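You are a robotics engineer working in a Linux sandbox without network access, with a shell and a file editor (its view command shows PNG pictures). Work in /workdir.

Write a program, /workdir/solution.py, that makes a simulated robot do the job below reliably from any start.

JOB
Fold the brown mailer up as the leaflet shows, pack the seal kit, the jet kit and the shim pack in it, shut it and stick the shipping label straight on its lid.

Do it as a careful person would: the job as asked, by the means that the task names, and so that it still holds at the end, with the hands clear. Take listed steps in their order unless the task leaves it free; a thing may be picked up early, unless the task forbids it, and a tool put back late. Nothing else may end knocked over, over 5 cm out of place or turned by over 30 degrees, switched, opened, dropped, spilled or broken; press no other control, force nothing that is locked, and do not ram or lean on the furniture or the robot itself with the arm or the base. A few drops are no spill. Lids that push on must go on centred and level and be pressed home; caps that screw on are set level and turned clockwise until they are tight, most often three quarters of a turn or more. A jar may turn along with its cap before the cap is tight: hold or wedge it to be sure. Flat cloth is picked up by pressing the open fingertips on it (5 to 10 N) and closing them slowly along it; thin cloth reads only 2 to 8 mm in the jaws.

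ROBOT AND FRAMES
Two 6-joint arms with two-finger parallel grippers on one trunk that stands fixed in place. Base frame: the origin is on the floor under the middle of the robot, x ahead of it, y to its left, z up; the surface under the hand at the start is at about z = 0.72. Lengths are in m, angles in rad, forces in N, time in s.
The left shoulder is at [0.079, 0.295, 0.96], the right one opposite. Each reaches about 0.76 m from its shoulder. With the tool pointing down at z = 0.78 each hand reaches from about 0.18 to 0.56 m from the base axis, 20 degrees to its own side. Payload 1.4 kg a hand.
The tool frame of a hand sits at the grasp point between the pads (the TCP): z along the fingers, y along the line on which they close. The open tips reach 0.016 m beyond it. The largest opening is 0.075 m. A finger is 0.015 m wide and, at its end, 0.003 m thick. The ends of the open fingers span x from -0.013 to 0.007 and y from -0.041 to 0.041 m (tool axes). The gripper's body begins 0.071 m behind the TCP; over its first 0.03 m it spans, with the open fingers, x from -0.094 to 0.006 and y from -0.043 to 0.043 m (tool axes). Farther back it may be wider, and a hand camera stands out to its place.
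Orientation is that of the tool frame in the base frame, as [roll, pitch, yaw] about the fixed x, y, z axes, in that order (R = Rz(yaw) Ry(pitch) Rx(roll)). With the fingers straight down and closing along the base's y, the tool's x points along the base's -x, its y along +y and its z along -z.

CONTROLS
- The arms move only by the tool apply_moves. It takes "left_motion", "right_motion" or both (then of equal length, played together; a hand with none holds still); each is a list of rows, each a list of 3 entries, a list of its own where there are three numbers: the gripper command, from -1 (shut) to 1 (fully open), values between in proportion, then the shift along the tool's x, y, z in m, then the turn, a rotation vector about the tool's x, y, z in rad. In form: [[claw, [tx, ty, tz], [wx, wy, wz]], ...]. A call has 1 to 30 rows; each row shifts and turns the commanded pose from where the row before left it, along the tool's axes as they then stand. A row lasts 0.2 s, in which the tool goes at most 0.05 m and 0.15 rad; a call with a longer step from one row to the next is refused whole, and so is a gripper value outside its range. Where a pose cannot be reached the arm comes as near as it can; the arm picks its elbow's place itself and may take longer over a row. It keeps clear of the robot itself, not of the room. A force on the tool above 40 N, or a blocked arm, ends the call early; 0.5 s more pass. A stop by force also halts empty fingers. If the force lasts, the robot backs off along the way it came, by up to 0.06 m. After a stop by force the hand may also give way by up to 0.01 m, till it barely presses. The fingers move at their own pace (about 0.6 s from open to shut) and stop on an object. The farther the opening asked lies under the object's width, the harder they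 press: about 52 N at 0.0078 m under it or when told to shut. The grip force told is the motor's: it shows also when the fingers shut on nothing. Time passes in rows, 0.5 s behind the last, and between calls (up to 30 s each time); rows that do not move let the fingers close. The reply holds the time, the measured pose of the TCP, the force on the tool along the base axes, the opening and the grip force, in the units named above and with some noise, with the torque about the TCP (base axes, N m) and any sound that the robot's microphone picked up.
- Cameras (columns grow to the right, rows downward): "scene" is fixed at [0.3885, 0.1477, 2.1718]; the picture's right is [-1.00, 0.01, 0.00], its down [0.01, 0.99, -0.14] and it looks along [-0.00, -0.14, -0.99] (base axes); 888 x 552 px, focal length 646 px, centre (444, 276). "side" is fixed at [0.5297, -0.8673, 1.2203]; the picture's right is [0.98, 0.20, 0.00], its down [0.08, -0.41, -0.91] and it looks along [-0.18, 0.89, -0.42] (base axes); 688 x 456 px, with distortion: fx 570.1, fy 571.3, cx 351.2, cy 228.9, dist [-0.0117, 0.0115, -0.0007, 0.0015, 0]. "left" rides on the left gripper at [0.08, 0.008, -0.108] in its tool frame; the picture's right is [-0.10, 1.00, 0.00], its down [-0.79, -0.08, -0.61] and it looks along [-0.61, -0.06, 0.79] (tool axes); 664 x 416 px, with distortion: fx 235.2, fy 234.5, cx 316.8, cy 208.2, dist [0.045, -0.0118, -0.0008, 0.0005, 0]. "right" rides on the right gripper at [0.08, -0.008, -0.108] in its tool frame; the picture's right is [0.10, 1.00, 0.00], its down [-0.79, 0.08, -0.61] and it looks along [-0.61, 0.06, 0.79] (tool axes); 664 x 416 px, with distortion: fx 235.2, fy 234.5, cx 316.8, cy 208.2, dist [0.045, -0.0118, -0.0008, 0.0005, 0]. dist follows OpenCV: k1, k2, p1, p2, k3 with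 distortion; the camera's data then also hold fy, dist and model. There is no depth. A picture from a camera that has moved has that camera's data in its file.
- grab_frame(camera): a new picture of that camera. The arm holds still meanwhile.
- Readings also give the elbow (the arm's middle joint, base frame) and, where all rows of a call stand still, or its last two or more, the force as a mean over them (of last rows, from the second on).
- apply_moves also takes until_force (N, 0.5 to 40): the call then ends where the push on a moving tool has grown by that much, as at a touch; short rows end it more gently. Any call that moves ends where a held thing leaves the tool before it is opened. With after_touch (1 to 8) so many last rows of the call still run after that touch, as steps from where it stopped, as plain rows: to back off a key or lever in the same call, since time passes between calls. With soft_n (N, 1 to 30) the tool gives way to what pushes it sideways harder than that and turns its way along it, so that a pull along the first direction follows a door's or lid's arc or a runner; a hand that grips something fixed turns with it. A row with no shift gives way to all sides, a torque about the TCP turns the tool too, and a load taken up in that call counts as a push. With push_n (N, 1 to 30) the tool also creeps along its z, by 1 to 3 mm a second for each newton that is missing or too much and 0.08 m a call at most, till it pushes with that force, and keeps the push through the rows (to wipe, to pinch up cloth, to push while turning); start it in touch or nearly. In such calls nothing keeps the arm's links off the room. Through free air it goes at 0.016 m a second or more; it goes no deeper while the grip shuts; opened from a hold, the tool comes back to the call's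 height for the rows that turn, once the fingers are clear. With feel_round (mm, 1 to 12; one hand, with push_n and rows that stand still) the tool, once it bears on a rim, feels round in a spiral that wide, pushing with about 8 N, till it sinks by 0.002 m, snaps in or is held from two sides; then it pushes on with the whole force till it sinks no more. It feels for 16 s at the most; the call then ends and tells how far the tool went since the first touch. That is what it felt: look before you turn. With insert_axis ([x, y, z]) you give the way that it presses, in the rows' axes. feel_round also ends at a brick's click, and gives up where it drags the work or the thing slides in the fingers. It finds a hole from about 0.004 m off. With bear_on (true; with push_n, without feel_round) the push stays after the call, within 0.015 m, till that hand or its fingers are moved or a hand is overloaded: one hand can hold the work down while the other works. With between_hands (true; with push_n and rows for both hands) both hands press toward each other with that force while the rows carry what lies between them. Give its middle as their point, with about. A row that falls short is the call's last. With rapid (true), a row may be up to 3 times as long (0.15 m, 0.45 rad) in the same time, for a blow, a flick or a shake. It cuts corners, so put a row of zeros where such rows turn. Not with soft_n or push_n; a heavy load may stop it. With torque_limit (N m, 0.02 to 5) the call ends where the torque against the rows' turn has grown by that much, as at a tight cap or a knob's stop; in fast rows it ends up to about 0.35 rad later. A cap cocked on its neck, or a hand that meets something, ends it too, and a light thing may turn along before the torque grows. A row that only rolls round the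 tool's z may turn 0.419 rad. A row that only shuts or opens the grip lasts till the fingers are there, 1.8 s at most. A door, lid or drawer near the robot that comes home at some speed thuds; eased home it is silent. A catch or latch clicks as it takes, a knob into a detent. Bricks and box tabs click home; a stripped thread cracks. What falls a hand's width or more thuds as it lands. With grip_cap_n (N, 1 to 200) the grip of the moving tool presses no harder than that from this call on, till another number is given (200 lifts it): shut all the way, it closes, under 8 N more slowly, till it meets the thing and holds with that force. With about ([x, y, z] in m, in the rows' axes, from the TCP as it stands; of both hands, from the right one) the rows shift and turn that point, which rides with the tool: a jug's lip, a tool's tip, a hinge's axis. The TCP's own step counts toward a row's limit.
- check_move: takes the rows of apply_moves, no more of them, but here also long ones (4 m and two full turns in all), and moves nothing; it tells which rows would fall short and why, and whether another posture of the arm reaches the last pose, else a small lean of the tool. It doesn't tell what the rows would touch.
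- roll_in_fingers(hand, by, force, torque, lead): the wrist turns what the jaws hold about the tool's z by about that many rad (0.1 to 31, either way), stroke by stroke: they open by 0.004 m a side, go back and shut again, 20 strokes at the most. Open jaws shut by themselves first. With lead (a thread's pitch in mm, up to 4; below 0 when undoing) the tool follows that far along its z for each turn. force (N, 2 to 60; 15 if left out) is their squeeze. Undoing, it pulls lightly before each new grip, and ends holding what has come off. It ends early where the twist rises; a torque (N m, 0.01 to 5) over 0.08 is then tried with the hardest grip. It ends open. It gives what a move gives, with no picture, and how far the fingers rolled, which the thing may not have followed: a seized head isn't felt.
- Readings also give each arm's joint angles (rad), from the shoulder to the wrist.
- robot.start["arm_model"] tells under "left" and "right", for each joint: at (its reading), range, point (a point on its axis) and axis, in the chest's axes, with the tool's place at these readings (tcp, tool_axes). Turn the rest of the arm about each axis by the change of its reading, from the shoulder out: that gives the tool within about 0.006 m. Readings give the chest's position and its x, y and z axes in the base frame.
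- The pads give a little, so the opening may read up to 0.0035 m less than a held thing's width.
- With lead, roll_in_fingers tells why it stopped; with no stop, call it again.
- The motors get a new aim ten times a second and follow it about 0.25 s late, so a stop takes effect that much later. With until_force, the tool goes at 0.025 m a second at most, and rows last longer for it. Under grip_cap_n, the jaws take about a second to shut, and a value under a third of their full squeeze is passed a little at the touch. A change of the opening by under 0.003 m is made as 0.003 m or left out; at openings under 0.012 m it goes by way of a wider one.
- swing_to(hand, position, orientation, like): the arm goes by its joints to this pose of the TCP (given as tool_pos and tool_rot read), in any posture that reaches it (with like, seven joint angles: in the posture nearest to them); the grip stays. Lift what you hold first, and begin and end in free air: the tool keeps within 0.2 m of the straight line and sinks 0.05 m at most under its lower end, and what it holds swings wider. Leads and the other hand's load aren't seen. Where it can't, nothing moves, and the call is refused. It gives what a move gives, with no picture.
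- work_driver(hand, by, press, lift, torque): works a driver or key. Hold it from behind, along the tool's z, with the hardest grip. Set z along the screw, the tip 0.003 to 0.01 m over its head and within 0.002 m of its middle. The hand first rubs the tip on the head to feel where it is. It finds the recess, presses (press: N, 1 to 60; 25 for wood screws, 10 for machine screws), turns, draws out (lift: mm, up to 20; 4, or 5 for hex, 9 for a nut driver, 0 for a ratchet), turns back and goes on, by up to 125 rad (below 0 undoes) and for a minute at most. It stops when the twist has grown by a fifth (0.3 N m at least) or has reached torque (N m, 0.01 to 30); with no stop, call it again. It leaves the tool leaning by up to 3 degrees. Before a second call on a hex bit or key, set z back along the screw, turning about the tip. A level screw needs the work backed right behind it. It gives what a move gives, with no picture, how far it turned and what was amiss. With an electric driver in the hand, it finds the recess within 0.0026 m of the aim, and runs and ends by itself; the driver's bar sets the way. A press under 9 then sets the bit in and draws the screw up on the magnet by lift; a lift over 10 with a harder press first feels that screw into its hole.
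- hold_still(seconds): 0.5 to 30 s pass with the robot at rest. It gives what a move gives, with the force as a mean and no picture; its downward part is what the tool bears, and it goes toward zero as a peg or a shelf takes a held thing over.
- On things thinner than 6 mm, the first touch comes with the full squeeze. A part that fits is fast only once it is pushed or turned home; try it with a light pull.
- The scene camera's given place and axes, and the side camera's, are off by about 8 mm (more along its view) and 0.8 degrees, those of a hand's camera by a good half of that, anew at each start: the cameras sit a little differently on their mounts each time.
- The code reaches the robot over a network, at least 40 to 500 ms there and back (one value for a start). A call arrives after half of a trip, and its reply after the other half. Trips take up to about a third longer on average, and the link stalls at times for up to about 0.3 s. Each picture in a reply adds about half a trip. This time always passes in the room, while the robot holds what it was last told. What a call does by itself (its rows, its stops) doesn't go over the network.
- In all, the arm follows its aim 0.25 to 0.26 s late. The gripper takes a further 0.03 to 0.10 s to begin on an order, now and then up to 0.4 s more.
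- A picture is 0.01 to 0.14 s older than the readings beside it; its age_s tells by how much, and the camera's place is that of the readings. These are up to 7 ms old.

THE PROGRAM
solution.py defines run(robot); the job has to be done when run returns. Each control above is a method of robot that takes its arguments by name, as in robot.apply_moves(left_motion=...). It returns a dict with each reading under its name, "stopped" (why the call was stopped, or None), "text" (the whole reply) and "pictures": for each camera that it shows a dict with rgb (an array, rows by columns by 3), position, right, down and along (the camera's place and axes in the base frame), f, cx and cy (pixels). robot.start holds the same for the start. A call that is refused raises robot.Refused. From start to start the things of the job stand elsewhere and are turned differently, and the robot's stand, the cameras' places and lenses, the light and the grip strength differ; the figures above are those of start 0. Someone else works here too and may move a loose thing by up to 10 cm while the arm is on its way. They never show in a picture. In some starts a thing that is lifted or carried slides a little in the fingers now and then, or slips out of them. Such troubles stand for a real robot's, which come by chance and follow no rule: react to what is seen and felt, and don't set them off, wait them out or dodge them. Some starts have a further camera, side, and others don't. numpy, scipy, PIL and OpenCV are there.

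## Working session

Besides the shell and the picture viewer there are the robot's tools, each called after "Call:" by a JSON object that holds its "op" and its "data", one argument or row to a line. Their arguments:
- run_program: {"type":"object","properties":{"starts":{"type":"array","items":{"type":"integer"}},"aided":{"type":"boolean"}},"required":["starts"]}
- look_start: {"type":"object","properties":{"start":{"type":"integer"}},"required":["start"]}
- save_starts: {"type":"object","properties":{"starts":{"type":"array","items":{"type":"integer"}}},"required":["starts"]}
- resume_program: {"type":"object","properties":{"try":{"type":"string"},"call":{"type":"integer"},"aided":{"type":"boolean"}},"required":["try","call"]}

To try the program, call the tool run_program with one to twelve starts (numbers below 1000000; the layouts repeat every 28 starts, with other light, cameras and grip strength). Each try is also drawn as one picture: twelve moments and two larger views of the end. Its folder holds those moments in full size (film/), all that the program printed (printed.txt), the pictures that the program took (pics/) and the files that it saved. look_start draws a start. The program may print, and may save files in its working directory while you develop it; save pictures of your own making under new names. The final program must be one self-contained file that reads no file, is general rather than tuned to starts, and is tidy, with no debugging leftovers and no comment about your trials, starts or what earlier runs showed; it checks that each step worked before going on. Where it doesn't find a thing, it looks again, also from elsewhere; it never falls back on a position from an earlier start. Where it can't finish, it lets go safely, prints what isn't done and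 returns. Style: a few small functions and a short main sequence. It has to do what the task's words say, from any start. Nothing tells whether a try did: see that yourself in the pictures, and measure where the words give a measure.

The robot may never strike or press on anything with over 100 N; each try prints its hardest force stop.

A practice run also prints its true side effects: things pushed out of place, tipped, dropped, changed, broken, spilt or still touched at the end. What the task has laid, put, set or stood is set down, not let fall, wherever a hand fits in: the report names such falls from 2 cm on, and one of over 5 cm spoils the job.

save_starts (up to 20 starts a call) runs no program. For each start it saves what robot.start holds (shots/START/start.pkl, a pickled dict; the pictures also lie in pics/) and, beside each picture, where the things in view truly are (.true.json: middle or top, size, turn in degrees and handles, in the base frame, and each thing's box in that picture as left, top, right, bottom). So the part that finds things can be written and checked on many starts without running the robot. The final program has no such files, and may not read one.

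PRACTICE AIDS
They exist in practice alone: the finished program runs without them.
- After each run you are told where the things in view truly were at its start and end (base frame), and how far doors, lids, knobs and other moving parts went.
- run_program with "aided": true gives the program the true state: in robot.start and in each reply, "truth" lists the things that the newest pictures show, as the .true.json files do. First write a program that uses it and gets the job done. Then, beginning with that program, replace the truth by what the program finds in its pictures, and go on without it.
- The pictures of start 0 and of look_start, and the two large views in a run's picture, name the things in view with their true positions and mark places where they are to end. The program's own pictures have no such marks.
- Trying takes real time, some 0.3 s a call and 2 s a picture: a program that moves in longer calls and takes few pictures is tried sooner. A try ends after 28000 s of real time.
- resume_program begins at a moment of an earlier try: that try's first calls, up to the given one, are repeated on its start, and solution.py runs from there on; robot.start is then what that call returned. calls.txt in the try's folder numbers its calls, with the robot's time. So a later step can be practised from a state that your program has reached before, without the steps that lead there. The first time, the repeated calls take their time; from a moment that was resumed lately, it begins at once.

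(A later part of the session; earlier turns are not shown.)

```bash
cd /workdir; cat src/e_bot.py; cat dev/build; cat dev/ed.py
```

```text
# ---------------------------------------------------------------- the robot

POSE_SPREAD = {'x': .02, 'y': .02, 'yaw': 4}


def spread_of(name, sigmas):
    return {(name, i): sigma for i, sigma in enumerate(sigmas)}


def angles(name, low, high):
    return [{name: angle} for angle in range(low, high + 1, 5)]


class Bot:
    """The robot, and what it knows: state holds the mailer's pose, its creases' angles and the cameras' corrections."""

    def __init__(self, robot):
        self.robot, self.reply = robot, robot.start
        self.arms = {s: Arm(robot.start, name) for s, name in HAND.items()}
        self.state = {'x': .33, 'y': 0, 'yaw': SQUARE, **dict.fromkeys(PANELS, 0)}
        self.things = {}                    # the poses of the board, the kits and the label
        self.doubted = {}                   # those of them that a hand's camera did not bear out
        self.table = self.line = self.board_home = None
        self.busy, self.last = 1, {}        # the hand that moved last, and where each was last sent
        self.clicks = 0                     # how many have been heard

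    @property
    def pose(self):
        return pose_of(self.state)

    def go(self, ways, poses=(), **options):
        """Move the hands through their waypoints together. These are in the mailer's frame, or in the hand's of poses."""
        self.busy = next(iter(ways))
        self.play({s: [way.seen_from(dict(poses).get(s, self.pose)) for way in ways[s]] for s in ways}, options)

    def play(self, ways, options):
        """The same in the base frame. It goes on after a stop that only tells that card slid out from between open fingers."""
        plans = {s: self.arms[s].plan(ways[s]) for s in ways}
        n = max(map(len, plans.values()))
        plans = {s: plan + plan[-1:] * (n - len(plan)) for s, plan in plans.items()}
        self.last.update({s: ways[s][-1:] for s in ways})
        for i in range(0, n, 30):
            rows = {HAND[s] + '_motion': self.arms[s].rows(plan[i:i + 30]) for s, plan in plans.items()}
            self.reply = self.robot.apply_moves(**rows, **options)
            self.clicks += self.reply['text'].count('click')
            if self.reply['stopped'] or 'short' in self.reply['text']:
                reason = self.reply['stopped'] or 'a move fell short'
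                self.stay()
                slip = re.search(r'row (\d+) \((\w+) hand\): the held thing left', reason)
                if slip:
                    row, s = min(i + int(slip[1]), n - 1), 1 if slip[2] == 'right' else -1
                    if any(step[2] for step in plans[s][max(row - 4, 0):row + 1]) if s in plans else self.arms[s].gap:
                        return self.play({**self.last, **{s: ways[s][plans[s][row][-1]:] for s in ways}}, options)
                raise Upset(reason)

    def stay(self):
        """A stop changes both arms' commands: tell them to stay just where they are, so that these are known again."""
        for arm in self.arms.values():
            position, orientation, joints = (self.reply[f'{arm.name}_{key}'] for key in ('tool_pos', 'tool_rot', 'joint angles'))
            arm.reset(self.reply)
            with suppress(self.robot.Refused):
                self.reply = self.robot.swing_to(hand=arm.name, position=position, orientation=orientation, like=joints)

    def move(self, s, ways, pose=None, cap=None):
        """Move one hand; cap limits its squeeze from here on."""
        self.go({s: ways}, {} if pose is None else {s: pose}, **({'grip_cap_n': cap} if cap else {}))

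    def reaches(self, s, way):
        way = way.seen_from(self.pose)
        return self.arms[s].solve(way.tip, way.R, self.arms[s].q, 1) is not None

    def can(self, s, ways, pose):
        """Whether the hand could go through these waypoints."""
        arm = self.arms[s]
        try:
            plan = arm.plan([replace(way, give=2).seen_from(pose) for way in ways])
        except Upset:
            return False
        commands = [arm.told] + [row[1] for row in plan[::-(len(plan) // 30 + 1)][::-1]]
        rows = [[2 * arm.gap / OPEN - 1] + [part.tolist() for part in arm.step(*pair)] for pair in zip(commands, commands[1:])]
        return 'short' not in self.robot.check_move(**{HAND[s] + '_motion': rows})['text']

    def width(self, s):
        return self.reply[HAND[s] + '_grip_width']

    def felt(self, s, finger=None):
        """Where the readings put the fingertips, or the finger on that side, in the mailer's frame."""
        arm, (origin, axes) = self.arms[s], frame(self.pose)
        tip, R = arm.tip(arm.read(self.reply))
        tip, y = axes.T @ (tip - origin), axes.T @ R[:, 1]
        return tip if finger is None else tip + y * np.sign(y @ finger) * self.width(s) / 2

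    def here(self, s, shift=(0, 0, 0), pose=None, **options):
        """A waypoint where the hand was last sent, without its push."""
        arm, (origin, axes) = self.arms[s], frame(self.pose if pose is None else pose)
        tip, R = arm.tip(arm.q)
        return at(axes.T @ (tip - origin) + shift, axes.T @ R, **{'gap': arm.gap, **options})

    def rise(self, s, z=.14, pose=None):
        """Waypoints that ease the hand's push and lift it to at least this height."""
        here = self.here(s, pose=pose, rows=2, give=FREE)
        return [here] * bool(self.arms[s].force.any()) + [here.shifted(Z * max(z - here.tip[2], 0), rows=1)]

    def back_off(self):
        """Let go of everything, draw the fingers out the way they point and lift both hands."""
        for s in self.busy, -self.busy:
            here = self.here(s, rows=3, give=FREE)
            opened = replace(here, gap=min(1.5 * self.width(s) + .02, OPEN))
            with suppress(Upset):
                self.move(s, [here, opened, opened.shifted(-.07 * here.R[:, 2], pace=.015)], cap=200)
            with suppress(Upset):
                self.move(s, self.rise(s, .17))

    def view(self, s=None):
        """A new picture from that hand's camera, or from the scene camera."""
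        name, arm = HAND.get(s, 'scene'), self.arms.get(s)
        picture = self.robot.grab_frame(camera=name)['pictures'][name]
        return View(picture, name, arm, arm and arm.read(self.reply)).aim(self.state)

    def travel(self, spots):
        """Take the hands to these waypoints of the base frame, keeping as high as the start or the end."""
        ways = {s: self.rise(s, spot.tip[2], WORLD) for s, spot in spots.items()}
        for s, spot in spots.items():
            spot = replace(spot, give=FREE)
            ways[s] += [spot.shifted((ways[s][-1].tip - spot.tip) * Z), replace(spot, rows=2)]
        self.go(ways, dict.fromkeys(spots, WORLD))

    def stand_back(self, sides, x, y, z=.17):
        """Take these hands to where their cameras see that place from either side."""
        self.travel({s: at((np.clip(x, .31, .43), np.clip(y - s * .22, -.33, .33), z), rz(SQUARE) @ along(s, 35, 0, 10), .05)
                     for s in sides})

    def look(self, *choices, sides=(1, -1)):
        """Stand back and measure the mailer's pose, and the creases in choices (each a list of ways they may stand)."""
        for ahead, z, span in (0, .17, .12), (-.03, .22, .25):
            self.stand_back(sides, self.state['x'] + ahead, self.state['y'], z)
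            state = track([self.view()] + [self.view(s) for s in sides], self.state, choices, span)
            if state:
                self.state = state
                return
        raise GiveUp('the mailer is not to be seen')

    def until(self, done, act, choices, what, tries=3):
        """Act and look, till the look shows that it is done."""
        for _ in range(tries):
            if done():
                return
            try:
                act()
            except Upset:
                self.back_off()
            self.look(*choices)
            if self.state['base']:
                self.move(1, [at((.165, .02, z), across(1, 10, 10), 0, pace=pace) for z, pace in ((.12, .035), (.004, .008), (.12, .02))])
                self.look(*choices)
        if not done():
            raise GiveUp(what)


def track(views, state, choices, span):
    """The state that fits these pictures, the first of them the scene camera's; None if the mailer isn't in them."""
    def score(guess):
        return sum(likeness(view, guess) for view in views) - .1 * sum(abs(guess[name] - state[name]) for name in PANELS)

    def choose(guess):
        for choice in choices:
            guess = max(({**guess, **folds} for folds in choice), key=score)
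        return guess

    def settle(guess):
        pose, _ = search(views[0], views[0].card, outlines(guess), expected, span, expected[2] + np.arange(-30, 31, 3), border=3)
        guess, _ = fit(views, {**guess, **dict(zip(POSE_SPREAD, pose))}, POSE_SPREAD, (12, 8, 5))
        return fit(views, choose(choose(guess)), {**POSE_SPREAD, **loose, **creases}, (8, 5, 3, 3))

    expected, creases = pose_of(state), {name: 8 for choice in choices for name in choice[0]}
    loose = {key: sigma for view in views for key, sigma in spread_of(view.name, [.0007] * 3 + [.15] * 3).items()}
    guesses = [{**state, 'base': 0}, choose({**state, 'base': 0})]
    if 20 < guesses[1]['back wall'] < 60:
        guesses.append({**guesses[1], 'base': guesses[1]['back wall']})
    new, agreeing = max(map(settle, guesses), key=lambda result: score(result[0]))
    return {key: state[key] if key in loose else new[key] for key in state} if sum(agreeing) > 40 else None


def likeness(view, state):
    """How much card, less how much table, the model covers in a picture; card counts less where a panel's shade is uneven."""
    card, shade = view.aim(state).card[::2, ::2], view.shade[::2, ::2]
    card = card - np.maximum(card, 0) * np.clip((.23 - view.warmth[::2, ::2]) * 30, 0, 1.5)     # pale wood is no card
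    numbers = np.zeros(card.shape, np.uint8)
    panels = sorted((place(outline, pose_of(state)) for outline in outlines(state)), key=lambda p: -np.linalg.norm(p.mean(0) - view.eye))
    for i, panel in enumerate(panels):
        cv2.fillPoly(numbers, [np.round(view.project(panel) * 8).astype(np.int32)], i + 1, cv2.LINE_8, 4)
    covered = numbers > 0
    card, shade, numbers = card[covered], shade[covered], numbers[covered]
    weight = np.maximum(card, 0)
    means = np.bincount(numbers, weight * shade) / (np.bincount(numbers, weight) + 1e-6)
    return (card - weight * np.minimum(((shade - means[numbers]) / .5) ** 2, 1)).sum()
#!/bin/bash
# usage: dev/build [harness options, python]   -> solution.py
cd /workdir
cat src/*.py > tmp/clean.py
if [ -n "$1" ]; then cat tmp/clean.py dev/harness.py > solution.py; echo "NLINES = $(wc -l < tmp/clean.py)" >> solution.py; echo "$1" >> solution.py; else cp tmp/clean.py solution.py; fi
python -c "import runpy; runpy.run_path('solution.py')"
def sub(f,a,b,n=1):
    f='/workdir/src/'+{'a':'a_geo','b':'b_arm','c':'c_see','d':'d_find','e':'e_bot','f':'f_prepare','g':'g_fold','h':'h_finish'}[f]+'.py'
    s=open(f).read(); assert s.count(a)==n,(f,s.count(a),a); open(f,'w').write(s.replace(a,b))
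```

```bash
cd /workdir; cat dev/rol; echo; dev/rol 106 10 | cut -c1-220 | head -60
```

```text
#!/usr/bin/env python3
"""dev/rol RUN step: the roll, call by call: slide v of the mailer, top/inner"""
import sys,glob,re
for f in sorted(glob.glob(f'/workdir/runs/{sys.argv[1]}_start*/log.txt'),key=lambda f:int(re.search(r'start(\d+)',f)[1])):
    t=open(f).read(); k=sys.argv[2]
    if f'==== {k} ' not in t: continue
    cur={}; o=[]; m0=None; on=False; s='l' if k=='9' else 'r'
    for l in t.split('\n'):
        if l.startswith('==== '):
            if on: break
            on=l.startswith(f'==== {k} ')
        if not re.match(r'\d+ (\d+s|UPSET)',l): continue
        cur.update(re.findall(r' (\w+)=(-?\d+)',l)); m=re.search(r' M(-?\d+),(-?\d+),-?\d+/(-?\d+)',l)
        if on and m and ('roll_side' in l or 'latch' in l):
            m=[int(x) for x in m.groups()]; m0=m0 or m
            if 'latch' in l: last=re.search(r' t([\d.]+) B([\d.]+)',l); last=last and last.groups(); continue
            o.append(f"{m[1]-m0[1]:+d}:{cur.get(s+'wt')}/{cur.get(s+'iw')}"+('!' if 'UPSET' in l else ''))
    print(re.search(r'start(\d+)',f)[1],' '.join(o[2:]),'F',cur.get('F'),'end t,B',locals().get('last')); last=None

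52 +1:35/60 +1:45/87 +1:59/115 +1:54/119 +4:58/121 F 87 end t,B ('82.2', '86.2')
53 +0:41/49 +0:58/75 +0:73/100 +0:67/105 +4:67/113 F 88 end t,B ('83.6', '86.2')
54 +0:30/60 +0:43/87 +0:56/111 +0:54/119 +5:58/121 F 88 end t,B ('83.6', '87.4')
55 +1:20/73 +1:15/108 +1:20/137 +2:43/127 +5:57/122 F 88 end t,B ('90.0', '89.3')
57 +0:10/99 +0:10/106 +5:3/112 +10:6/111 +11:6/114 -1:27/88 +2:22/92 +2:12/107 +4:9/111 +9:36/130 +8:57/122 -1:32/86 -1:27/86 -1:34/105 -2:47/125 -1:50/125 +0:58/122 F 88 end t,B ('79.5', '89.5')
59 +1:26/68 +1:26/98 +1:28/132 +1:38/129 +4:57/122 F 88 end t,B ('82.2', '88.5')
62 +0:32/63 +0:30/96 +0:41/126 +1:43/126 +5:58/122 F 87 end t,B ('81.0', '87.5')
64 +0:25/72 +0:19/104 +0:25/134 +0:43/126 +3:58/122 F 87 end t,B ('85.4', '88.8')
65 +1:50/44 +1:65/70 +1:82/86 +3:72/100 +6:68/112 F 88 end t,B ('91.3', '86.8')
67 +0:26/68 +0:26/97 +0:31/132 +2:42/126 +4:58/122 F 88 end t,B ('89.8', '86.3')
68 +0:37/60 +0:48/83 +0:60/108 +0:58/117 +2:58/121 F 88 end t,B ('89.5', '87.1')
70 +1:35/62 +1:37/91 +1:51/115 +1:51/121 +6:58/121 F 88 end t,B ('83.9', '88.1')
```

```bash
cd /workdir; cat dev/lg; cat dev/sm; dev/lg 106_start64 14 14 | cut -c1-260 | head -40
```

```text
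#!/bin/bash
# full log of steps: dev/lg RUN_START first [last]
sed -n "/==== $2 /,/==== $((${3:-$2}+1)) /p" /workdir/runs/$1/log.txt | grep -vE "/look:| look:|^   ck|back_off|stops so far" | sed 's/ cpu.*//; s/ [a-z_]*\/\([a-z_]*:\)/ \1/' | cut -c1-190
#!/bin/bash
# summary of a run's log: dev/sm RUN_START [first step]
sed -n "/==== ${2:-0} /,\$p" /workdir/runs/$1*/log.txt | grep -E "====|LOOK|SURVEY|!!|UPSET|raise|find_|check|REFUSED|Error|TRUTH" | grep -v "None | stops" | sed 's/ cpu.*//' | cut -c1-${3:-170}
==== 14 crease the tuck flap call 350 sim 893 real 2476
354 902s take_tuck:1433 R 14,51,232 e2,1,-3 F2,-4,6 w2 M7,4,1/-0 TK=2
355 906s act:1493 R 12,10,201 e0,-0,1 F2,-1,6 w2 M6,6,1/-1 LID=6 TK=73
356 908s act:1494 R 12,1,174 e4,2,3 F1,-1,1 w30 M6,7,1/-1 LID=10 TK=88
357 910s act:1495 R 11,-24,242 e3,1,-4 F-1,3,-2 w30 M6,7,1/-1 LID=1 TK=44
   LOOK#29 pic108 415,2/-91.0 moved 3,2/-0.1 err -4,8/1.0 TK 53>39(44?) LID 4>3(1?)
362 922s take_tuck:1433 R 30,41,203 e18,-11,-32 F3,-6,-1 w0 M8,4,1/-1 LID=6 TK=48
   raise missed the tuck flap take_tuck:1436
   LOOK#30 pic111 415,1/-90.9 moved 0,-1/0.0 err -4,7/1.1 TK 39>38(44?) LID 3>4(2?)
371 942s take_tuck:1433 R 29,37,205 e17,-12,-30 F-1,2,3 w0 M7,4,1/-1 LID=6 TK=49
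   raise missed the tuck flap take_tuck:1436
   LOOK#31 pic114 415,1/-91.0 moved -0,0/-0.0 err -4,7/1.0 TK 38>39(44?) LID 4>4(2?)
==== FAILED 14 GiveUp('the tuck flap does not fold')
TRUTH row=90 rfe=90 F=90 rwt=93 rbe=90 B=91 riw=86 low=90 lfe=90 rw=90 lbe=90 lw=90 liw=86 lwt=93 LID=2 TK=44
```

```bash
cd /workdir; for s in 52 53 54 55 57 59 62 65 67 68 70; do echo "-- $s"; dev/lg 106_start$s 14 15 | grep -E "act:|LOOK|touch" | sed -E 's/^[0-9]+ [0-9]+s [a-z_]+:[0-9]+ //; s/ w[0-9]+ M[^ ]+//; s/LOOK.*err [^ ]+//' | cut -c1-70 | tr '\n' '|'; echo; done | cut -c1-520
```

```text
-- 52
R 12,9,200 e-0,1,1 F2,-1,6 LID=5 TK=75|R 13,-0,165 e5,-0,-6 F-4,0,2 LID=8 TK=101|R 9,-23,245 e1,2,-1 F-2,2,-2 LID=2 TK=51|    TK 53>46(51?) LID 5>4(2?)|R 9,44,208 e1,4,2 F-3,3,1|R 10,-35,157 e2,3,4 F1,-1,4 LID=41 TK=74|R 8,11,226 e0,-1,-4 F0,-0,-1 LID=19 TK=51|    LID 20>23(19?) TK 53>54(51?)|
-- 53
R 12,10,200 e0,2,1 F1,-1,7 LID=4 TK=76|R 13,-1,164 e5,-1,-7 F0,-2,-0 LID=8 TK=102|R 7,-22,244 e-1,2,-2 F1,-0,-3 LID=2 TK=52|    TK 53>46(52?) LID 5>4(2?)|R 9,42,208 e1,3,2 F-1,3,1|R 9,-36,156 e1,2,3 F0,0,5 LID=42 TK=70|R 9,9,224 e1,-3,-5 F1,-1,-2 LID=19 TK=52|    LID 20>24(19?) TK 53>44(52?)|
-- 54
R 11,7,201 e-1,-1,2 F1,0,6 LID=6 TK=74|R 11,-4,165 e3,-3,-6 F-0,0,2 LID=9 TK=100|R 9,-26,245 e1,-1,-1 F1,-0,-1 LID=2 TK=50|    TK 53>45(50?) LID 5>5(2?)|R 7,42,208 e-1,3,2 F-3,3,1|R 9,-39,156 e2,-0,3 F-0,-1,3 LID=43 TK=67|R 8,10,229 e-1,-2,-0 F1,-1,-2 LID=20 TK=50|    LID 20>24(20?) TK 53>41(50?)|
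-- 55
R 11,12,202 e-1,2,2 F1,-1,6 LID=5 TK=74|R 11,-1,167 e3,-0,-4 F1,-2,2 LID=10 TK=98|R 11,-24,243 e3,1,-3 F4,-2,-1 LID=2 TK=49|    TK 53>43(49?) LID 4>4(2?)|R 9,46,208 e1,4,1 F-4,4,1|R 9,-36,154 e1,3,1 F0,-0,4 LID=49 TK=50|R 10,12,224 e2,0,-5 F1,-1,-2 LID=23|    LID 20>26(23?) TK 53>49(49?)|
-- 57
R 13,8,201 e1,-3,1 F0,-0,6 LID=6 TK=73|R 13,-2,167 e4,-1,-4 F0,-3,2 LID=9 TK=99|R 7,-23,245 e-1,2,-1 F0,1,-1 LID=2 TK=50|    TK 53>44(50?) LID 4>3(2?)|R 8,46,208 e0,3,0 F-4,5,2|R 9,-36,156 e1,3,3 F0,-1,4 LID=46 TK=56|R 7,13,225 e-1,0,-5 F0,-2,-1 LID=22 TK=50|    LID 20>24(22?) TK 53>44(50?)|
-- 59
R 11,9,200 e-1,-1,0 F2,-0,6 LID=5 TK=74|R 11,-4,163 e3,-4,-8 F-0,-2,2 LID=10 TK=100|R 9,-26,242 e1,-1,-5 F1,-0,-2 LID=2 TK=51|    TK 53>45(51?) LID 4>4(2?)|R 7,43,207 e-1,3,0 F-3,6,2|R 9,-37,154 e1,2,1 F0,-1,5 LID=44 TK=67|R 6,9,223 e-2,-3,-6 F2,-2,-3 LID=21 TK=51|    LID 20>24(21?) TK 53>46(51?)|
-- 62
R 13,10,202 e1,1,3 F-0,-1,6 LID=5 TK=75|R 12,1,169 e3,1,-2 F2,-2,3 LID=9 TK=100|R 9,-22,244 e1,2,-2 F-2,3,-1 LID=2 TK=49|    TK 53>47(49?) LID 5>4(2?)|R 8,45,209 e0,5,3 F-2,1,2|R 9,-35,157 e1,3,4 F0,-0,4 LID=47 TK=52|R 9,12,226 e1,-0,-3 F-2,1,-2 LID=22 TK=50|    LID 20>26(22?) TK 53>49(50?)|
-- 65
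R 13,9,202 e1,1,3 F-1,-0,6 LID=6 TK=74|R 13,-1,168 e5,-0,-3 F-3,0,3 LID=9 TK=100|R 8,-25,244 e0,-0,-2 F2,1,-2 LID=2 TK=50|    TK 53>47(50?) LID 5>5(2?)|R 8,42,208 e0,3,2 F-4,4,2|R 11,-36,157 e3,3,4 F-0,-1,5 LID=46 TK=54|R 7,11,228 e-1,-2,-1 F-4,1,-0 LID=22 TK=50|    LID 20>26(22?) TK 53>49(50?)|
-- 67
R 11,7,198 e-1,-0,-0 F-0,0,6 F=90 LID=6 TK=74|R 11,-0,165 e3,-0,-6 F1,-1,2 LID=9 TK=102|R 10,-25,240 e2,0,-6 F-3,3,-0 LID=2 TK=51|    TK 53>46(51?) LID 5>4(2?)|R 8,44,207 e-0,5,0 F-2,3,2|R 9,-35,155 e1,4,3 F0,-2,5 LID=44 TK=67|R 8,13,225 e0,1,-5 F-3,1,-1 LID=21 TK=51|    LID 20>25(21?) TK 53>46(51?)|
-- 68
R 11,6,198 e-1,-1,-0 F-1,0,6 LID=6 TK=74|R 12,-3,163 e4,-3,-8 F-0,-1,2 LID=9 TK=104|R 7,-25,243 e-1,-0,-3 F5,-2,-2 LID=2 TK=52|    TK 53>51(52?) LID 5>4(2?)|R 9,42,207 e1,3,2 F-2,2,1|R 8,-35,158 e0,3,5 F-0,-1,4 LID=42 TK=71|R 8,12,224 e0,-1,-5 F2,-1,-2 LID=20 TK=52|    LID 20>24(20?) TK 53>45(52?)|
-- 70
R 12,7,200 e-0,-1,2 F3,-2,8 LID=6 TK=74|R 13,-1,167 e5,-0,-4 F1,-0,3 LID=9 TK=100|R 11,-22,244 e3,3,-2 F0,0,-2 LID=2 TK=50|    TK 53>47(50?) LID 5>4(2?)|R 10,43,208 e2,4,2 F-2,3,0|R 12,-37,156 e4,2,3 F3,-4,5 LID=45 TK=63|R 10,11,224 e2,-1,-6 F4,-4,-2 LID=21 TK=50|    LID 20>25(21?) TK 53>48(50?)|
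```

```bash
cd /workdir; dev/lg 106_start57 10 10 | cut -c1-170 | head -70
```

```text
==== 10 roll the right side call 241 sim 594 real 1471
245 604s take_wall:1291 L -98,6,36 e3,1,1 F-1,-1,2 w9 M2,17,2/-1 B=87
246 608s carry_box:1302 L -92,9,36 e9,4,1 F3,0,1 w9 M10,18,1/-1 lwt=80 liw=100
247 609s act:1316 L -91,8,34 e10,3,-1 F2,4,7 w9 M10,18,1/-1
   LOOK#22 pic80 396,102/-90.5 moved 1,-9/-0.5 err -17,1/0.5
251 619s roll_side:1233 R 193,-15,31 e-7,0,7 F2,-1,-2 w0 L -99,5,35 e11,2,-0 F-0,2,5 w9 M1,17,2/-0 row=6 rwt=5 riw=53
252 622s roll_side:1236 R 116,4,100 e-8,-4,4 F1,-1,1 w30 L -98,5,35 e12,2,-0 F-0,2,6 w9 M1,17,1/-0 row=61 rwt=10 riw=75
253 624s roll_side:1236 R 104,2,75 e1,-6,-7 F2,-0,3 w60 L -97,5,35 e12,2,-0 F-0,0,3 w9 M1,17,1/-0 row=72 riw=99
254 626s roll_side:1236 R 94,4,63 e3,-4,7 F2,-4,10 w65 L -98,5,35 e12,2,-0 F-0,1,4 w9 M1,17,1/-0 row=84 riw=106 rbe=119
255 627s roll_side:1236 R 83,12,62 e-9,4,31 F1,-6,17 w52 L -103,6,34 e6,3,-1 F2,4,2 w9 M-2,22,1/3 row=85 rwt=3 riw=112
256 628s roll_side:1236 R 84,30,72 e-15,22,50 F6,-8,17 w22 L -108,6,34 e2,3,-1 F0,3,3 w9 M-9,27,1/5 rfe=94 row=90 rwt=6 riw=111
257 636s roll_side:1238 R 84,42,73 e-18,20,53 F6,-10,18 w16 M-10,28,1/6 rfe=99 riw=114 rbe=113
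258 638s act:1320 L -109,8,36 e0,5,1 F0,2,-1 w10 M-10,28,2/6 rfe=90 rwt=11 riw=141 rbe=90
259 641s act:1322 R 66,59,68 e-36,37,48 F-1,-2,12 w12 L -127,10,38 e-17,7,3 F-5,0,2 w11 M-32,39,4/9/T1 rwt=12 lwt=83 liw=97
260 642s act:1324 L -127,7,32 e-17,4,-3 F-4,2,4 w11 M-30,38,2/9
261 !! latch_side:1249 stopped in row 11 (right hand): the force on the tool passed its limit at 40 N (the readin 
263 UPSET latch_side:1249 stopped in row 11 (right hand): the forc M-18,34,3/6/T1 rwt=50 riw=123
   LOOK#23 pic83 409,17/-86.5 moved 13,17/4.0 err -16,2/0.5 row 90>49(51) rwt 85>45(26) riw 95>62(84) B 90>89(90?)
272 672s take_wall:1291 L -100,5,36 e1,0,1 F-1,-0,2 w10 M1,16,2/-0 liw=99
273 676s carry_box:1302 L -95,6,35 e6,1,-1 F2,1,1 w10 M8,17,1/0
274 677s act:1316 L -94,6,33 e7,1,-2 F0,0,7 w10 M8,17,1/0
   LOOK#24 pic85 396,104/-90.0 moved 1,-7/-0.0 err -16,1/-0.0
278 686s roll_side:1233 R 140,-3,56 e2,-1,0 F1,-1,2 w68 L -100,4,34 e9,1,-1 F0,1,4 w9 M1,16,1/0 riw=88
279 687s roll_side:1236 R 91,4,67 e-10,-3,5 F2,-2,1 w48 L -104,3,33 e4,-0,-2 F-1,3,5 w10 M-6,19,1/2 rfe=96 row=74 rwt=22 riw=92 rbe=97
280 689s roll_side:1236 R 80,5,61 e-2,-2,11 F4,-4,8 w46 L -104,3,33 e4,-1,-2 F-1,1,6 w10 M-6,19,1/2 rfe=92 row=86 rwt=12 riw=107 rbe=113
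281 690s roll_side:1236 R 82,12,59 e-10,4,28 F1,-6,14 w51 L -106,2,33 e2,-1,-2 F1,-0,5 w10 M-6,21,1/3 row=84 rwt=9 riw=111 rbe=109
282 692s roll_side:1236 R 82,22,40 e-16,14,19 F-1,-2,4 w19 L -115,3,32 e-6,-0,-3 F-2,0,6 w10 M-15,26,1/5 rfe=90 row=90 rwt=36 riw=130 rbe=90
283 695s roll_side:1238 R 87,24,33 e-15,2,13 F-1,-5,5 w9 M-14,25,1/5 rwt=57 riw=122
284 696s act:1320 L -113,4,33 e-5,1,-2 F-0,2,-1 w10 M-13,25,2/4
285 700s act:1322 R 83,29,33 e-19,7,13 F-1,-2,7 w9 L -116,11,36 e-8,7,1 F-3,1,0 w10 M-17,31,2/4 rwt=59
286 701s act:1324 L -115,8,32 e-6,5,-3 F-0,4,7 w10 M-16,30,1/4
287 !! latch_side:1249  right hand out of reach, approached as far as the arm can: row 1 (row 1: the arm can't take that pose from this posture; short by 0.0 m and 0.07 r
   raise a move fell short latch_side:1249
289 UPSET latch_side:1249 a move fell short M-16,31,2/4 rwt=51
   LOOK#25 pic88 407,14/-87.4 moved 11,14/2.6 err -16,2/0.6 row 90>50(51) rwt 85>45(32) riw 95>65(84) B 90>90(90?)
298 729s take_wall:1291 L -101,4,38 e0,-1,3 F-0,-1,1 w10 M1,16,2/-1 liw=101
299 733s carry_box:1302 L -93,10,37 e8,5,2 F1,1,1 w10 M10,22,1/0
300 734s act:1316 L -93,8,35 e8,3,0 F1,-1,8 w10 M9,21,1/0
   LOOK#26 pic90 400,103/-89.9 moved 5,-8/0.1 err -16,1/0.1
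304 743s roll_side:1233 R 137,-3,55 e2,-1,1 F1,-1,2 w68 L -99,3,36 e10,3,0 F1,2,5 w10 M1,16,1/-0 riw=86
305 745s roll_side:1236 R 92,4,67 e-9,-3,5 F2,-1,0 w48 L -101,2,35 e8,1,0 F1,0,7 w10 M-2,16,1/1 rfe=92 row=76 rwt=27 rbe=94
306 747s roll_side:1236 R 84,3,44 e2,-5,-5 F4,-4,2 w45 L -101,1,35 e8,1,0 F-1,0,7 w10 M-2,16,1/1 rfe=89 row=86 rwt=34 riw=105 rbe=89
307 748s roll_side:1236 R 112,-1,22 e20,-9,-9 F-1,-1,2 w50 L -103,2,35 e6,1,0 F0,2,5 w10 M-1,15,1/1 row=90 rwt=47 riw=125
308 750s roll_side:1236 R 100,5,21 e2,-3,-1 F-1,1,1 w20 L -102,1,35 e7,1,0 F0,-0,6 w10 M1,16,1/1 rwt=50
309 754s roll_side:1238 R 98,20,23 e-4,-2,3 F1,-2,2 w9 M-2,17,2/2 rwt=58 riw=122
310 755s act:1320 L -105,2,36 e4,2,1 F-0,-1,-0 w10 M-3,18,2/2
311 758s act:1322 R 89,24,22 e-13,2,2 F-2,-0,2 w9 L -111,4,36 e-2,4,1 F-3,-0,1 w10 M-11,22,2/2/T1
312 759s act:1324 L -110,2,35 e-1,2,-0 F-2,-2,8 w10 M-11,22,2/2/T1
313 763s latch_side:1249 R 89,22,18 e-13,-0,3 F-3,-1,15 w15 TAB 92.81,2.18 o89.8 t69.4 B89.5? F88.6? gap 15.0>14.6 g0 M-10,20,1/2 rwt=69 riw=107
314 765s latch_side:1254 R 89,25,22 e-13,3,7 F-2,-2,2 w13 TAB 95.00,2.19 o89.9 t68.2 B89.5? F88.6? gap 12.6>12.6 g0 M-10,20,1/2 riw=110
315 768s latch_side:1256 R 91,18,15 e-11,-4,0 F-3,0,20 w12 TAB 95.07,2.03 o89.9 t69.6 B89.5? F88.6? gap 12.6>12.3 g0 M-10,20,1/2
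316 770s latch_side:1254 R 90,25,22 e-12,3,7 F-2,-3,4 w12 TAB 95.12,2.15 o89.9 t68.5 B89.5? F88.6? gap 11.9>12.3 g0 M-10,20,1/2
317 773s latch_side:1256 R 91,19,15 e-11,-3,0 F-3,-2,24 w12 TAB 95.19,2.03 o89.8 t69.7 B89.5? F88.6? gap 11.9>12.0 g0 M-10,20,1/2
318 776s latch_side:1254 R 90,26,22 e-12,4,7 F-2,-3,4 w11 TAB 96.49,2.07 o90.0 t68.9 B89.5? F88.6? gap 11.2>10.9 g0 M-10,20,1/3
319 !! latch_side:1256  heard: click, click
319 778s latch_side:1256 R 92,19,14 e-10,-3,-1 F-2,-1,22 w11 TAB 97.26,0.72 o89.7 t81.1 B89.5? F88.6? gap 11.2>10.9 g0 M-10,20,1/3 rwt=81 riw=99
320 781s latch_side:1258 R 90,21,15 e-12,-1,0 F-3,-1,21 w15 TAB 96.24,0.70 o89.7 t81.3 B89.5? F88.6? gap 15.0>14.6 g0 M-10,20,1/3
321 784s latch_side:1259 R 99,-19,100 e-3,1,-0 F-0,2,-1 w30 TAB 96.02,0.92 o89.7 t79.5 B89.5? F88.6? gap 30.0>29.7 g0 M-9,17,1/1 rwt=80
322 786s leave_wall:1306 L -113,-2,108 e-4,-2,-2 F2,2,-2 w40 M-8,18,1/1 lwt=78
   LOOK#27 pic93 402,10/-88.3 moved 2,10/1.7 err -16,2/0.7 row 90>90(90) rwt 85>82(80) riw 95>95(100) B 90>89(90?)
==== 11 stand the box ready call 323 sim 791 real 2160
```

```bash
cd /workdir; for r in 105 106; do for d in runs/${r}_start*; do s=${d##*start}; echo -n "$s: "; dev/lg ${r}_start$s 10 10 | grep -E "LOOK|roll_side" | head -6 | sed -E 's/^[0-9]+ [0-9]+s [a-z_]+:[0-9]+ R [-0-9,]+ //; s/ F[-0-9,]+ w[0-9]+ L.* M[^ ]+//; s/ +LOOK#[0-9]+ pic[0-9]+ //; s/moved.*err/err/; s/ (lwt|liw|B|F|lfe|lbe)=[0-9]+//g' | cut -c1-60 | tr '\n' '|'; echo; done; done | cut -c1-260
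```

```text
22: 394,-33/-91.0 err -3,3/0.0|e-7,2,8 row=5 rwt=9 riw=47|e-7,-4,1 row=80 rwt=7 riw=38|e1,-7,-1 row=90 rwt=26 riw=60|e2,-6,-2 row=83 rwt=41 riw=87|e14,-7,-4 row=90 rwt=51 riw=114|
52: 393,101/-91.4 err -13,-2/-0.4|e-8,2,8 row=8 rwt=8 riw=45|e-8,-3,2 row=84 rwt=6 riw=35|e3,-6,-3 row=90 rwt=35 riw=60 rbe=90|e5,-5,-5 row=85 rwt=45 riw=87|e22,-5,-8 row=90 rwt=59 riw=115|
53: 393,241/-91.5 err -12,-1/-0.5|e-11,4,11 riw=42 rwt=10 row=10|e-14,-7,2 riw=30 rwt=6 row=88|e2,-7,-4 riw=49 rwt=41 row=90|e4,-4,-8 riw=75 rwt=58 row=85|e21,-4,-13 riw=100 rwt=73 row=89|
54: 392,13/-91.4 err -16,0/-0.4|e-8,1,6 row=8 rwt=8 riw=44|e-8,-6,-0 row=85 rwt=6 riw=34|e2,-7,-2 row=90 rbe=90 rwt=30 riw=60 rfe=90|e3,-6,-4 row=84 rwt=43 riw=87|e17,-7,-7 row=89 rwt=56 riw=111|
55: 394,8/-90.4 err -4,3/0.6|e-7,2,7 row=7 rwt=8 riw=48|e-8,-3,1 rfe=89 row=83 riw=40|e1,-5,-2 rfe=90 row=90 rwt=20 rbe=90 riw=73|e-1,-3,1 row=82 rwt=15 riw=108|e9,-1,-2 row=90 rwt=20 riw=137|
57: 396,102/-90.5 err -17,1/0.5|e-7,0,7 row=6 rwt=5 riw=53|e-8,-4,4 row=61 rwt=10 riw=75|e1,-6,-7 row=72 riw=99|e3,-4,7 row=84 riw=106 rbe=119|e-9,4,31 row=85 rwt=3 riw=112|
59: 396,123/-90.8 err -5,4/0.2|e-8,3,9 row=6 rwt=8 riw=48|e-8,-3,2 row=80 riw=42 rfe=89|e2,-6,-5 rbe=91 row=90 rwt=26 riw=68 rfe=91|e1,-2,-0 row=81 riw=98|e11,-3,-5 row=90 rwt=28 riw=132|
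62: 395,125/-91.4 err -10,-1/-0.4|e-8,3,9 row=7 rwt=8 riw=47|e-8,-1,3 rfe=89 row=84 rwt=6 riw=38|e1,-3,-2 row=90 rbe=90 rwt=32 riw=63|e1,-3,1 row=82 rwt=30 riw=96|e16,-6,-8 row=90 rwt=41 riw=126|
64: 392,85/-91.2 err -5,5/0.8|e-8,3,9 row=7 rwt=8 riw=48|e-8,-4,3 row=81 riw=42|e2,-6,-4 row=90 rfe=91 rwt=25 rbe=91 riw=72|e-0,-3,1 row=81 rwt=19 riw=104|e11,-1,-4 row=90 rwt=25 riw=134|
65: 392,61/-91.0 err 6,-3/-0.0|e-8,-2,8 row=10 rwt=11 riw=42|e-10,-8,2 row=88 rwt=5 riw=27|e4,-9,-3 row=90 rfe=90 rbe=90 rwt=50 riw=44|e7,-11,-8 row=86 rbe=89 rwt=65 riw=70|e18,-10,-6 row=89 rwt=82 riw=86|
67: 392,30/-90.9 err -4,3/0.1|e-7,2,7 row=8 rwt=8 riw=47|e-5,-2,2 row=80 riw=41|e3,-5,-3 row=90 rwt=26 rbe=91 riw=68|e0,-3,0 row=82 riw=97|e13,-2,-4 rfe=90 row=90 rwt=31 riw=132|
68: 395,-42/-91.0 err 1,-5/-0.0|e-6,-1,5 row=7 rwt=9 riw=46|e-6,-10,-2 row=82 rwt=6 riw=36|e2,-9,-5 row=90 rwt=37 riw=60 rbe=91|e5,-8,-5 row=84 rwt=48 riw=83|e17,-10,-6 row=89 rwt=60 riw=108|
70: 395,-34/-91.4 err -19,3/-0.4|e-7,-1,8 row=7 rwt=8 riw=46|e-5,-5,-1 row=82 rwt=6 riw=37|e3,-7,-5 rfe=91 row=90 rwt=35 riw=62|e1,-7,-4 row=84 rwt=37 riw=91|e17,-9,-6 row=90 rwt=51 riw=115|
```

```bash
cd /workdir; for r in 105 106; do for d in runs/${r}_start*; do s=${d##*start}; echo -n "$s: "; dev/lg ${r}_start$s 9 9 | grep -E "roll_side" | head -5 | sed -E 's/^[0-9]+ [0-9]+s [a-z_]+:[0-9]+ //; s/L [-0-9,]+ //; s/ F[-0-9,]+ w[0-9]+ R.* M[^ ]+//; s/ +LOOK#[0-9]+ pic[0-9]+ //; s/moved.*err/err/; s/ (rwt|riw|B|F|rfe|rbe)=[0-9]+//g' | cut -c1-60 | tr '\n' '|'; echo; done; done | cut -c1-260
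```

```text
22: e7,1,8 low=8 lwt=9 liw=45|e7,-6,-0 low=84 lwt=6 liw=34|e-3,-7,-3 low=90 lwt=30 lbe=91 liw=59|e-7,-11,-9 low=85 lfe=89 lwt=45 lbe=89 liw=89|e-22,-10,-10 low=90 lwt=56 liw=112|
52: e6,1,6 low=7 lwt=8 liw=46|e6,-5,-2 low=84 lwt=6 liw=35|e-5,-6,-5 low=90 lwt=36 liw=61 lbe=91|e-13,-14,-15 lfe=90 low=87 lwt=50 liw=92 lbe=89|e-21,-11,-10 low=90 lwt=55 liw=113|
53: e6,0,6 liw=44 lwt=8 low=7|e6,-8,2 liw=34 lwt=6 low=85|e-5,-10,-5 liw=60 lwt=37 low=90 lbe=91|e-13,-16,-12 liw=87 lwt=53 low=87 lbe=89|e-21,-14,-9 liw=110 lwt=55 low=89 lfe=90|
54: e8,3,8 liw=46 lwt=9 low=7|e8,-5,0 liw=34 lwt=6 low=85|e-3,-5,-4 liw=61 lbe=91 lwt=33 low=90|e-6,-7,-5 liw=86 lbe=89 lwt=41 low=83|e-18,-7,-7 liw=107 lwt=53 low=89 lfe=89|
55: e6,2,7 low=7 lwt=9 liw=45|e7,-6,1 low=84 lwt=6 liw=34|e-7,-7,-4 lfe=94 low=91 lwt=39 lbe=96 liw=53|e-9,-7,-6 lfe=89 low=85 lwt=50 lbe=90 liw=82|e-23,-8,-9 low=89 lwt=62 liw=105|
57: e6,1,6 low=7 lwt=8 liw=47|e3,-4,-3 low=85 lwt=5 liw=34|e-4,-6,-4 lfe=93 low=90 lwt=32 liw=61 lbe=92|e-7,-11,-8 lfe=89 low=84 lwt=40 liw=90 lbe=89|e-21,-10,-9 low=89 lwt=47 liw=113|
59: e4,1,7 low=8 lwt=10 liw=40|e7,-7,-1 low=86 lwt=5 liw=27|e-6,-9,-4 low=90 lwt=45 liw=45|e-6,-10,-7 low=85 lwt=61 liw=69|e-18,-10,-8 low=89 lwt=80 lfe=89 liw=84|
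62: e7,1,8 low=7 lwt=8 liw=45|e7,-6,-0 low=82 lwt=6 liw=36|e-2,-8,-4 low=90 lwt=30 lbe=92 liw=60|e-4,-6,-5 lfe=92 low=83 lwt=42 lbe=89 liw=85|e-17,-7,-6 lfe=89 low=89 lwt=51 liw=108|
64: e6,1,5 low=5 liw=48 lwt=8|e7,-2,-0 low=82 liw=38 lwt=6|e-2,-5,-3 low=90 lbe=91 liw=65 lwt=27|e-1,-3,-2 low=81 liw=98 lwt=25|e-16,-5,-9 low=90 lfe=90 lbe=90 liw=132 lwt=31|
65: e5,3,4 liw=46 lwt=8 low=10|e8,-5,-2 liw=32 lwt=4 low=90|e-2,-7,-7 liw=58 lwt=39|e-11,-12,-14 liw=87 lwt=48 low=85|e-20,-9,-10 liw=109 lwt=50 low=89|
67: e7,2,8 low=7 lwt=9 liw=46|e8,-3,0 low=85 lwt=6 liw=34|e-2,-4,-3 low=90 lwt=32 liw=62|e-4,-6,-4 low=83 lwt=37 liw=90|e-20,-7,-9 lfe=90 low=90 lwt=49 liw=116|
68: e6,4,8 low=8 lwt=8 liw=47|e7,-4,1 low=82 lwt=6 liw=40|e-3,-7,-4 low=90 lwt=31 liw=66|e-5,-4,-3 low=83 lwt=33 liw=93|e-21,-6,-9 lfe=90 low=90 lwt=44 liw=120|
70: e6,2,7 liw=40 lwt=10 low=9|e6,-7,-1 liw=25 lwt=4 low=88|e-5,-6,-5 liw=43 lfe=93 lwt=51 low=90 lbe=92|e-7,-10,-7 liw=73 lfe=89 lwt=57 low=84 lbe=89|e-21,-8,-7 liw=90 lwt=72 low=89|
```

```bash
cd /workdir; for r in 106; do for d in runs/${r}_start*; do s=${d##*start}; echo -n "$s: "; dev/lg ${r}_start$s 10 10 | grep -E "roll_side" | head -2 | sed -E 's/^[0-9]+ [0-9]+s [a-z_]+:[0-9]+ //; s/ w[0-9]+ L.* M[^ ]+//; s/ (lwt|liw|B|F|lfe|lbe)=[0-9]+//g' | cut -c1-70 | tr '\n' '|'; sed -n '1,/==== 10 /p' $d/log.txt | grep -oE " riw=[0-9]+" | tail -4 | tr -d '\n'; echo; done; done | cut -c1-260; sed -n 1,60p src/a_geo.py
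```

```text
52: R 192,-13,33 e-8,2,8 F2,1,1 row=8 rwt=8 riw=45|R 116,4,99 e-8,-3,2 F2,-1,1 row=84 rwt=6 riw=35| riw=12 riw=14 riw=57 riw=25
53: R 189,-11,36 e-11,4,11 F1,0,-2 riw=42 rwt=10 row=10|R 110,1,98 e-14,-7,2 F2,0,1 riw=30 rwt=6 row=88| riw=5 riw=48 riw=20
54: R 192,-14,31 e-8,1,6 F2,1,-1 row=8 rwt=8 riw=44|R 115,2,96 e-8,-6,-0 F3,-5,2 row=85 rwt=6 riw=34| riw=12 riw=14 riw=56 riw=24
55: R 193,-13,32 e-7,2,7 F2,-2,0 row=7 rwt=8 riw=48|R 116,5,98 e-8,-3,1 F1,-1,1 rfe=89 row=83 riw=40| riw=41 riw=15 riw=62 riw=27
57: R 193,-15,31 e-7,0,7 F2,-1,-2 row=6 rwt=5 riw=53|R 116,4,100 e-8,-4,4 F1,-1,1 row=61 rwt=10 riw=75| riw=17 riw=77 riw=37 riw=36
59: R 192,-12,34 e-8,3,9 F1,-1,-1 row=6 rwt=8 riw=48|R 116,5,99 e-8,-3,2 F2,-0,1 row=80 riw=42 rfe=89| riw=13 riw=16 riw=61 riw=28
62: R 192,-12,34 e-8,3,9 F1,0,1 row=7 rwt=8 riw=47|R 116,7,99 e-8,-1,3 F3,-3,0 rfe=89 row=84 rwt=6 riw=38| riw=37 riw=13 riw=58 riw=25
64: R 192,-12,34 e-8,3,9 F1,0,-2 row=7 rwt=8 riw=48|R 116,4,99 e-8,-4,3 F2,-1,0 row=81 riw=42| riw=36 riw=13 riw=60 riw=27
65: R 192,-17,33 e-8,-2,8 F3,-1,2 row=10 rwt=11 riw=42|R 114,0,99 e-10,-8,2 F1,-1,1 row=88 rwt=5 riw=27| riw=4 riw=6 riw=46 riw=18
67: R 193,-13,32 e-7,2,7 F1,1,-1 row=8 rwt=8 riw=47|R 118,6,98 e-5,-2,2 F4,-2,2 row=80 riw=41| riw=14 riw=15 riw=61 riw=28
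68: R 194,-16,30 e-6,-1,5 F1,0,-0 row=7 rwt=9 riw=46|R 117,-2,95 e-6,-10,-2 F2,-2,1 row=82 rwt=6 riw=36| riw=12 riw=13 riw=56 riw=24
70: R 193,-16,33 e-7,-1,8 F3,0,-2 row=7 rwt=8 riw=46|R 119,3,96 e-5,-5,-1 F2,-1,1 row=82 rwt=6 riw=37| riw=36 riw=13 riw=58 riw=26
"""Fold a mailer from its flat blank, pack three kits in it, shut it and label it.

Places on the mailer are given in its own frame: u to the right, v to the back (the lid's side),
z up from the table. A side s is +1 (right) or -1 (left). Angles are in degrees.
"""
import re
from contextlib import suppress
from dataclasses import dataclass, replace
from functools import partial

import cv2
import numpy as np
from scipy.spatial.transform import Rotation

TABLE = .72
TIP = .016                                  # the fingertips lie this far beyond the TCP
OPEN = .075
STIFFNESS = np.array([80, 80, 80, 10, 10, 10.])   # of the joints, N m / rad
SAG = np.radians([0, .068, .09, .26, .65, 0])     # of the links, which the motors do not read, rad / N m
WEIGHTS = np.array([14.4, 9.6, 4.6, 3.9, 6.9])    # of the links from the upper arm out, N
JOINTS = [0, 1, 3, 4, 5, 6]                 # the readings that belong to real joints
HAND = {1: 'right', -1: 'left'}
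U, V, Z = np.eye(3)
DOWN = np.diag([-1., 1, -1])
WORLD = (0, 0, 0)
FREE = 35                                   # how far a hand in free air may be turned from what is asked
SQUARE = -90                                # the mailer's yaw when its front faces the robot


class GiveUp(Exception):
    """A step cannot be done."""


class Upset(Exception):
    """A move was cut short or a grip missed: back off, look and try again."""


# ---------------------------------------------------------------- geometry

def sin(a):
    return np.sin(np.radians(a))


def cos(a):
    return np.cos(np.radians(a))


def wrap(a, period=360):
    return (a + period / 2) % period - period / 2


def turn(vector):
    return cv2.Rodrigues(np.array(vector, float))[0]


def turn_vector(R):
    return Rotation.from_matrix(R).as_rotvec()


def rx(a):
```

```bash
cd /workdir; dev/lg 106_start57 3 3 | cut -c1-150 | head -70
```

```text
==== 3 crease the inner walls call 36 sim 76 real 153
40 82s straddle:998 R 221,1,6 e-0,1,2 F-0,-1,7 w75 M2,16,2/-0
41 84s straddle:1001 R 202,-1,6 e0,-1,2 F3,-2,5 w75 M-7,18,2/-0
42 90s straddle:1009 R 199,-2,1 e9,-2,-0 F7,-0,20 w74 M-10,18,2/-1
43 93s straddle:1011 R 184,-2,20 e2,-2,-4 F3,-1,17 w57 M-10,18,2/-1 riw=4
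44 95s straddle:1013 R 190,-2,30 e8,-2,5 F5,-3,3 w75 M-13,18,2/-1
45 97s straddle:1016 R 207,0,63 e-1,0,-0 F0,-0,1 w75 M-13,19,2/-1
   LOOK#2 pic23 337,61/-88.6 moved 1,15/-0.8 err -17,1/0.4 riw 11>3(4)
50 109s straddle:998 R 219,1,6 e-2,1,2 F0,-1,6 w75 M2,17,2/-0
51 110s straddle:1001 R 200,-0,6 e-1,-0,2 F2,-2,4 w75 M-8,18,2/-0
52 117s straddle:1009 R 198,-1,2 e11,-1,1 F7,-0,19 w74 M-9,19,2/-0 riw=6
53 120s straddle:1011 R 188,0,25 e7,0,-0 F3,0,18 w70 M-10,19,2/-0 rwt=7 riw=42
54 121s straddle:1013 R 187,-2,31 e7,-2,7 F-0,0,-1 w75 M-13,19,2/-1 rwt=0 riw=17
55 124s straddle:1016 R 205,-1,60 e-1,-1,-4 F-1,3,-0 w75 M-13,19,2/-1
   LOOK#3 pic26 338,76/-89.5 moved 2,15/-0.9 err -17,1/0.5 riw 14>16(17)
60 135s straddle:998 R 217,3,6 e-3,2,2 F0,-1,5 w75 M1,16,2/-0
61 136s straddle:1001 R 192,1,7 e-7,1,4 F2,-3,1 w75 M-15,19,2/-0
62 139s straddle:1009 R 191,0,1 e12,0,-0 F7,1,21 w74 M-17,19,2/-0
63 142s straddle:1011 R 176,0,20 e4,0,-5 F3,-2,18 w54 M-18,19,2/-0 rwt=3 riw=77
64 143s straddle:1013 R 184,2,31 e11,2,7 F4,-1,2 w75 M-19,19,2/-0 rwt=0 riw=37
65 145s straddle:1016 R 199,-1,60 e1,-1,-3 F-1,4,-0 w75 M-21,19,2/-1
   LOOK#4 pic29 340,98/-90.4 moved 2,21/-0.9 err -17,1/0.6 riw 27>37(37)
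70 157s straddle:998 L -221,2,7 e-0,1,3 F0,-4,5 w75 M0,17,2/-1
71 158s straddle:1001 L -206,2,6 e-5,2,3 F-6,3,6 w75 M5,18,2/0
72 165s straddle:1009 L -205,2,2 e-12,2,1 F-7,-0,19 w74 M5,18,2/0
73 168s straddle:1011 L -195,0,25 e-9,0,0 F-5,1,17 w64 M10,18,2/0 lwt=2 liw=38
74 170s straddle:1013 L -197,1,31 e-11,1,6 F-2,0,0 w75 M12,18,2/0 lwt=-0 liw=14
75 172s straddle:1016 L -213,1,65 e-1,1,2 F0,2,0 w75 M13,18,2/0
   LOOK#5 pic32 341,86/-89.3 moved 1,-11/1.1 err -17,2/0.7 liw 11>15(14)
80 184s straddle:998 L -220,2,6 e-0,2,3 F0,-1,7 w75 M2,17,2/-1
81 185s straddle:1001 L -207,2,5 e-7,2,1 F-3,-3,7 w75 M2,17,2/-1
82 188s straddle:1009 L -206,2,2 e-12,2,1 F-7,1,20 w74 M2,17,2/-1
83 190s straddle:1011 L -196,3,24 e-8,3,-1 F-3,2,15 w62 M6,18,2/0 lwt=2 liw=58
84 192s straddle:1013 L -198,0,31 e-10,0,6 F-2,1,2 w74 M9,17,2/0 lwt=-0 liw=26
85 194s straddle:1016 L -213,0,63 e-0,0,-1 F1,-1,-0 w74 M10,17,2/0
   LOOK#6 pic35 341,77/-88.3 moved -0,-9/1.1 err -17,1/0.7 liw 26>28(26)
==== 4 fold the back ears call 86 sim 199 real 432
```

```bash
cd /workdir; for r in 104 105 106; do for d in runs/${r}_start*; do s=${d##*start}; echo -n "$r/$s: "; sed -n '/==== 3 /,/==== 4 /p' $d/log.txt | grep LOOK | grep -oE "[lr]iw [0-9]+>[0-9]+\([0-9]+\??\)" | tr '\n' ' '; echo; done; done | cut -c1-200
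```

```text
104/23: 
105/22: 
106/52: riw 11>11(12) riw 22>24(25) liw 11>12(13) liw 23>25(25) 
106/53: riw 11>5(5) riw 16>20(20) liw 11>12(12) liw 23>24(24) 
106/54: riw 11>11(12) riw 22>24(24) liw 11>11(12) liw 22>24(24) 
106/55: riw 11>15(15) riw 26>26(27) liw 11>11(11) liw 22>23(23) 
106/57: riw 11>3(4) riw 14>16(17) riw 27>37(37) liw 11>15(14) liw 26>28(26) 
106/59: riw 11>12(13) riw 23>27(28) liw 11>5(5) liw 16>19(19) 
106/62: riw 11>3(3) riw 14>13(13) riw 24>24(25) liw 11>13(12) liw 24>24(24) 
106/64: riw 11>13(13) riw 24>27(27) liw 11>12(15) liw 23>26(26) 
106/65: riw 11>2(4) riw 13>19(18) liw 11>14(14) liw 25>26(25) 
106/67: riw 11>13(14) riw 24>27(28) liw 11>11(11) liw 22>23(24) 
106/68: riw 11>12(12) riw 23>23(24) liw 11>15(14) liw 26>27(27) 
106/70: riw 11>12(13) riw 23>25(26) liw 11>4(4) liw 15>18(18) 
```

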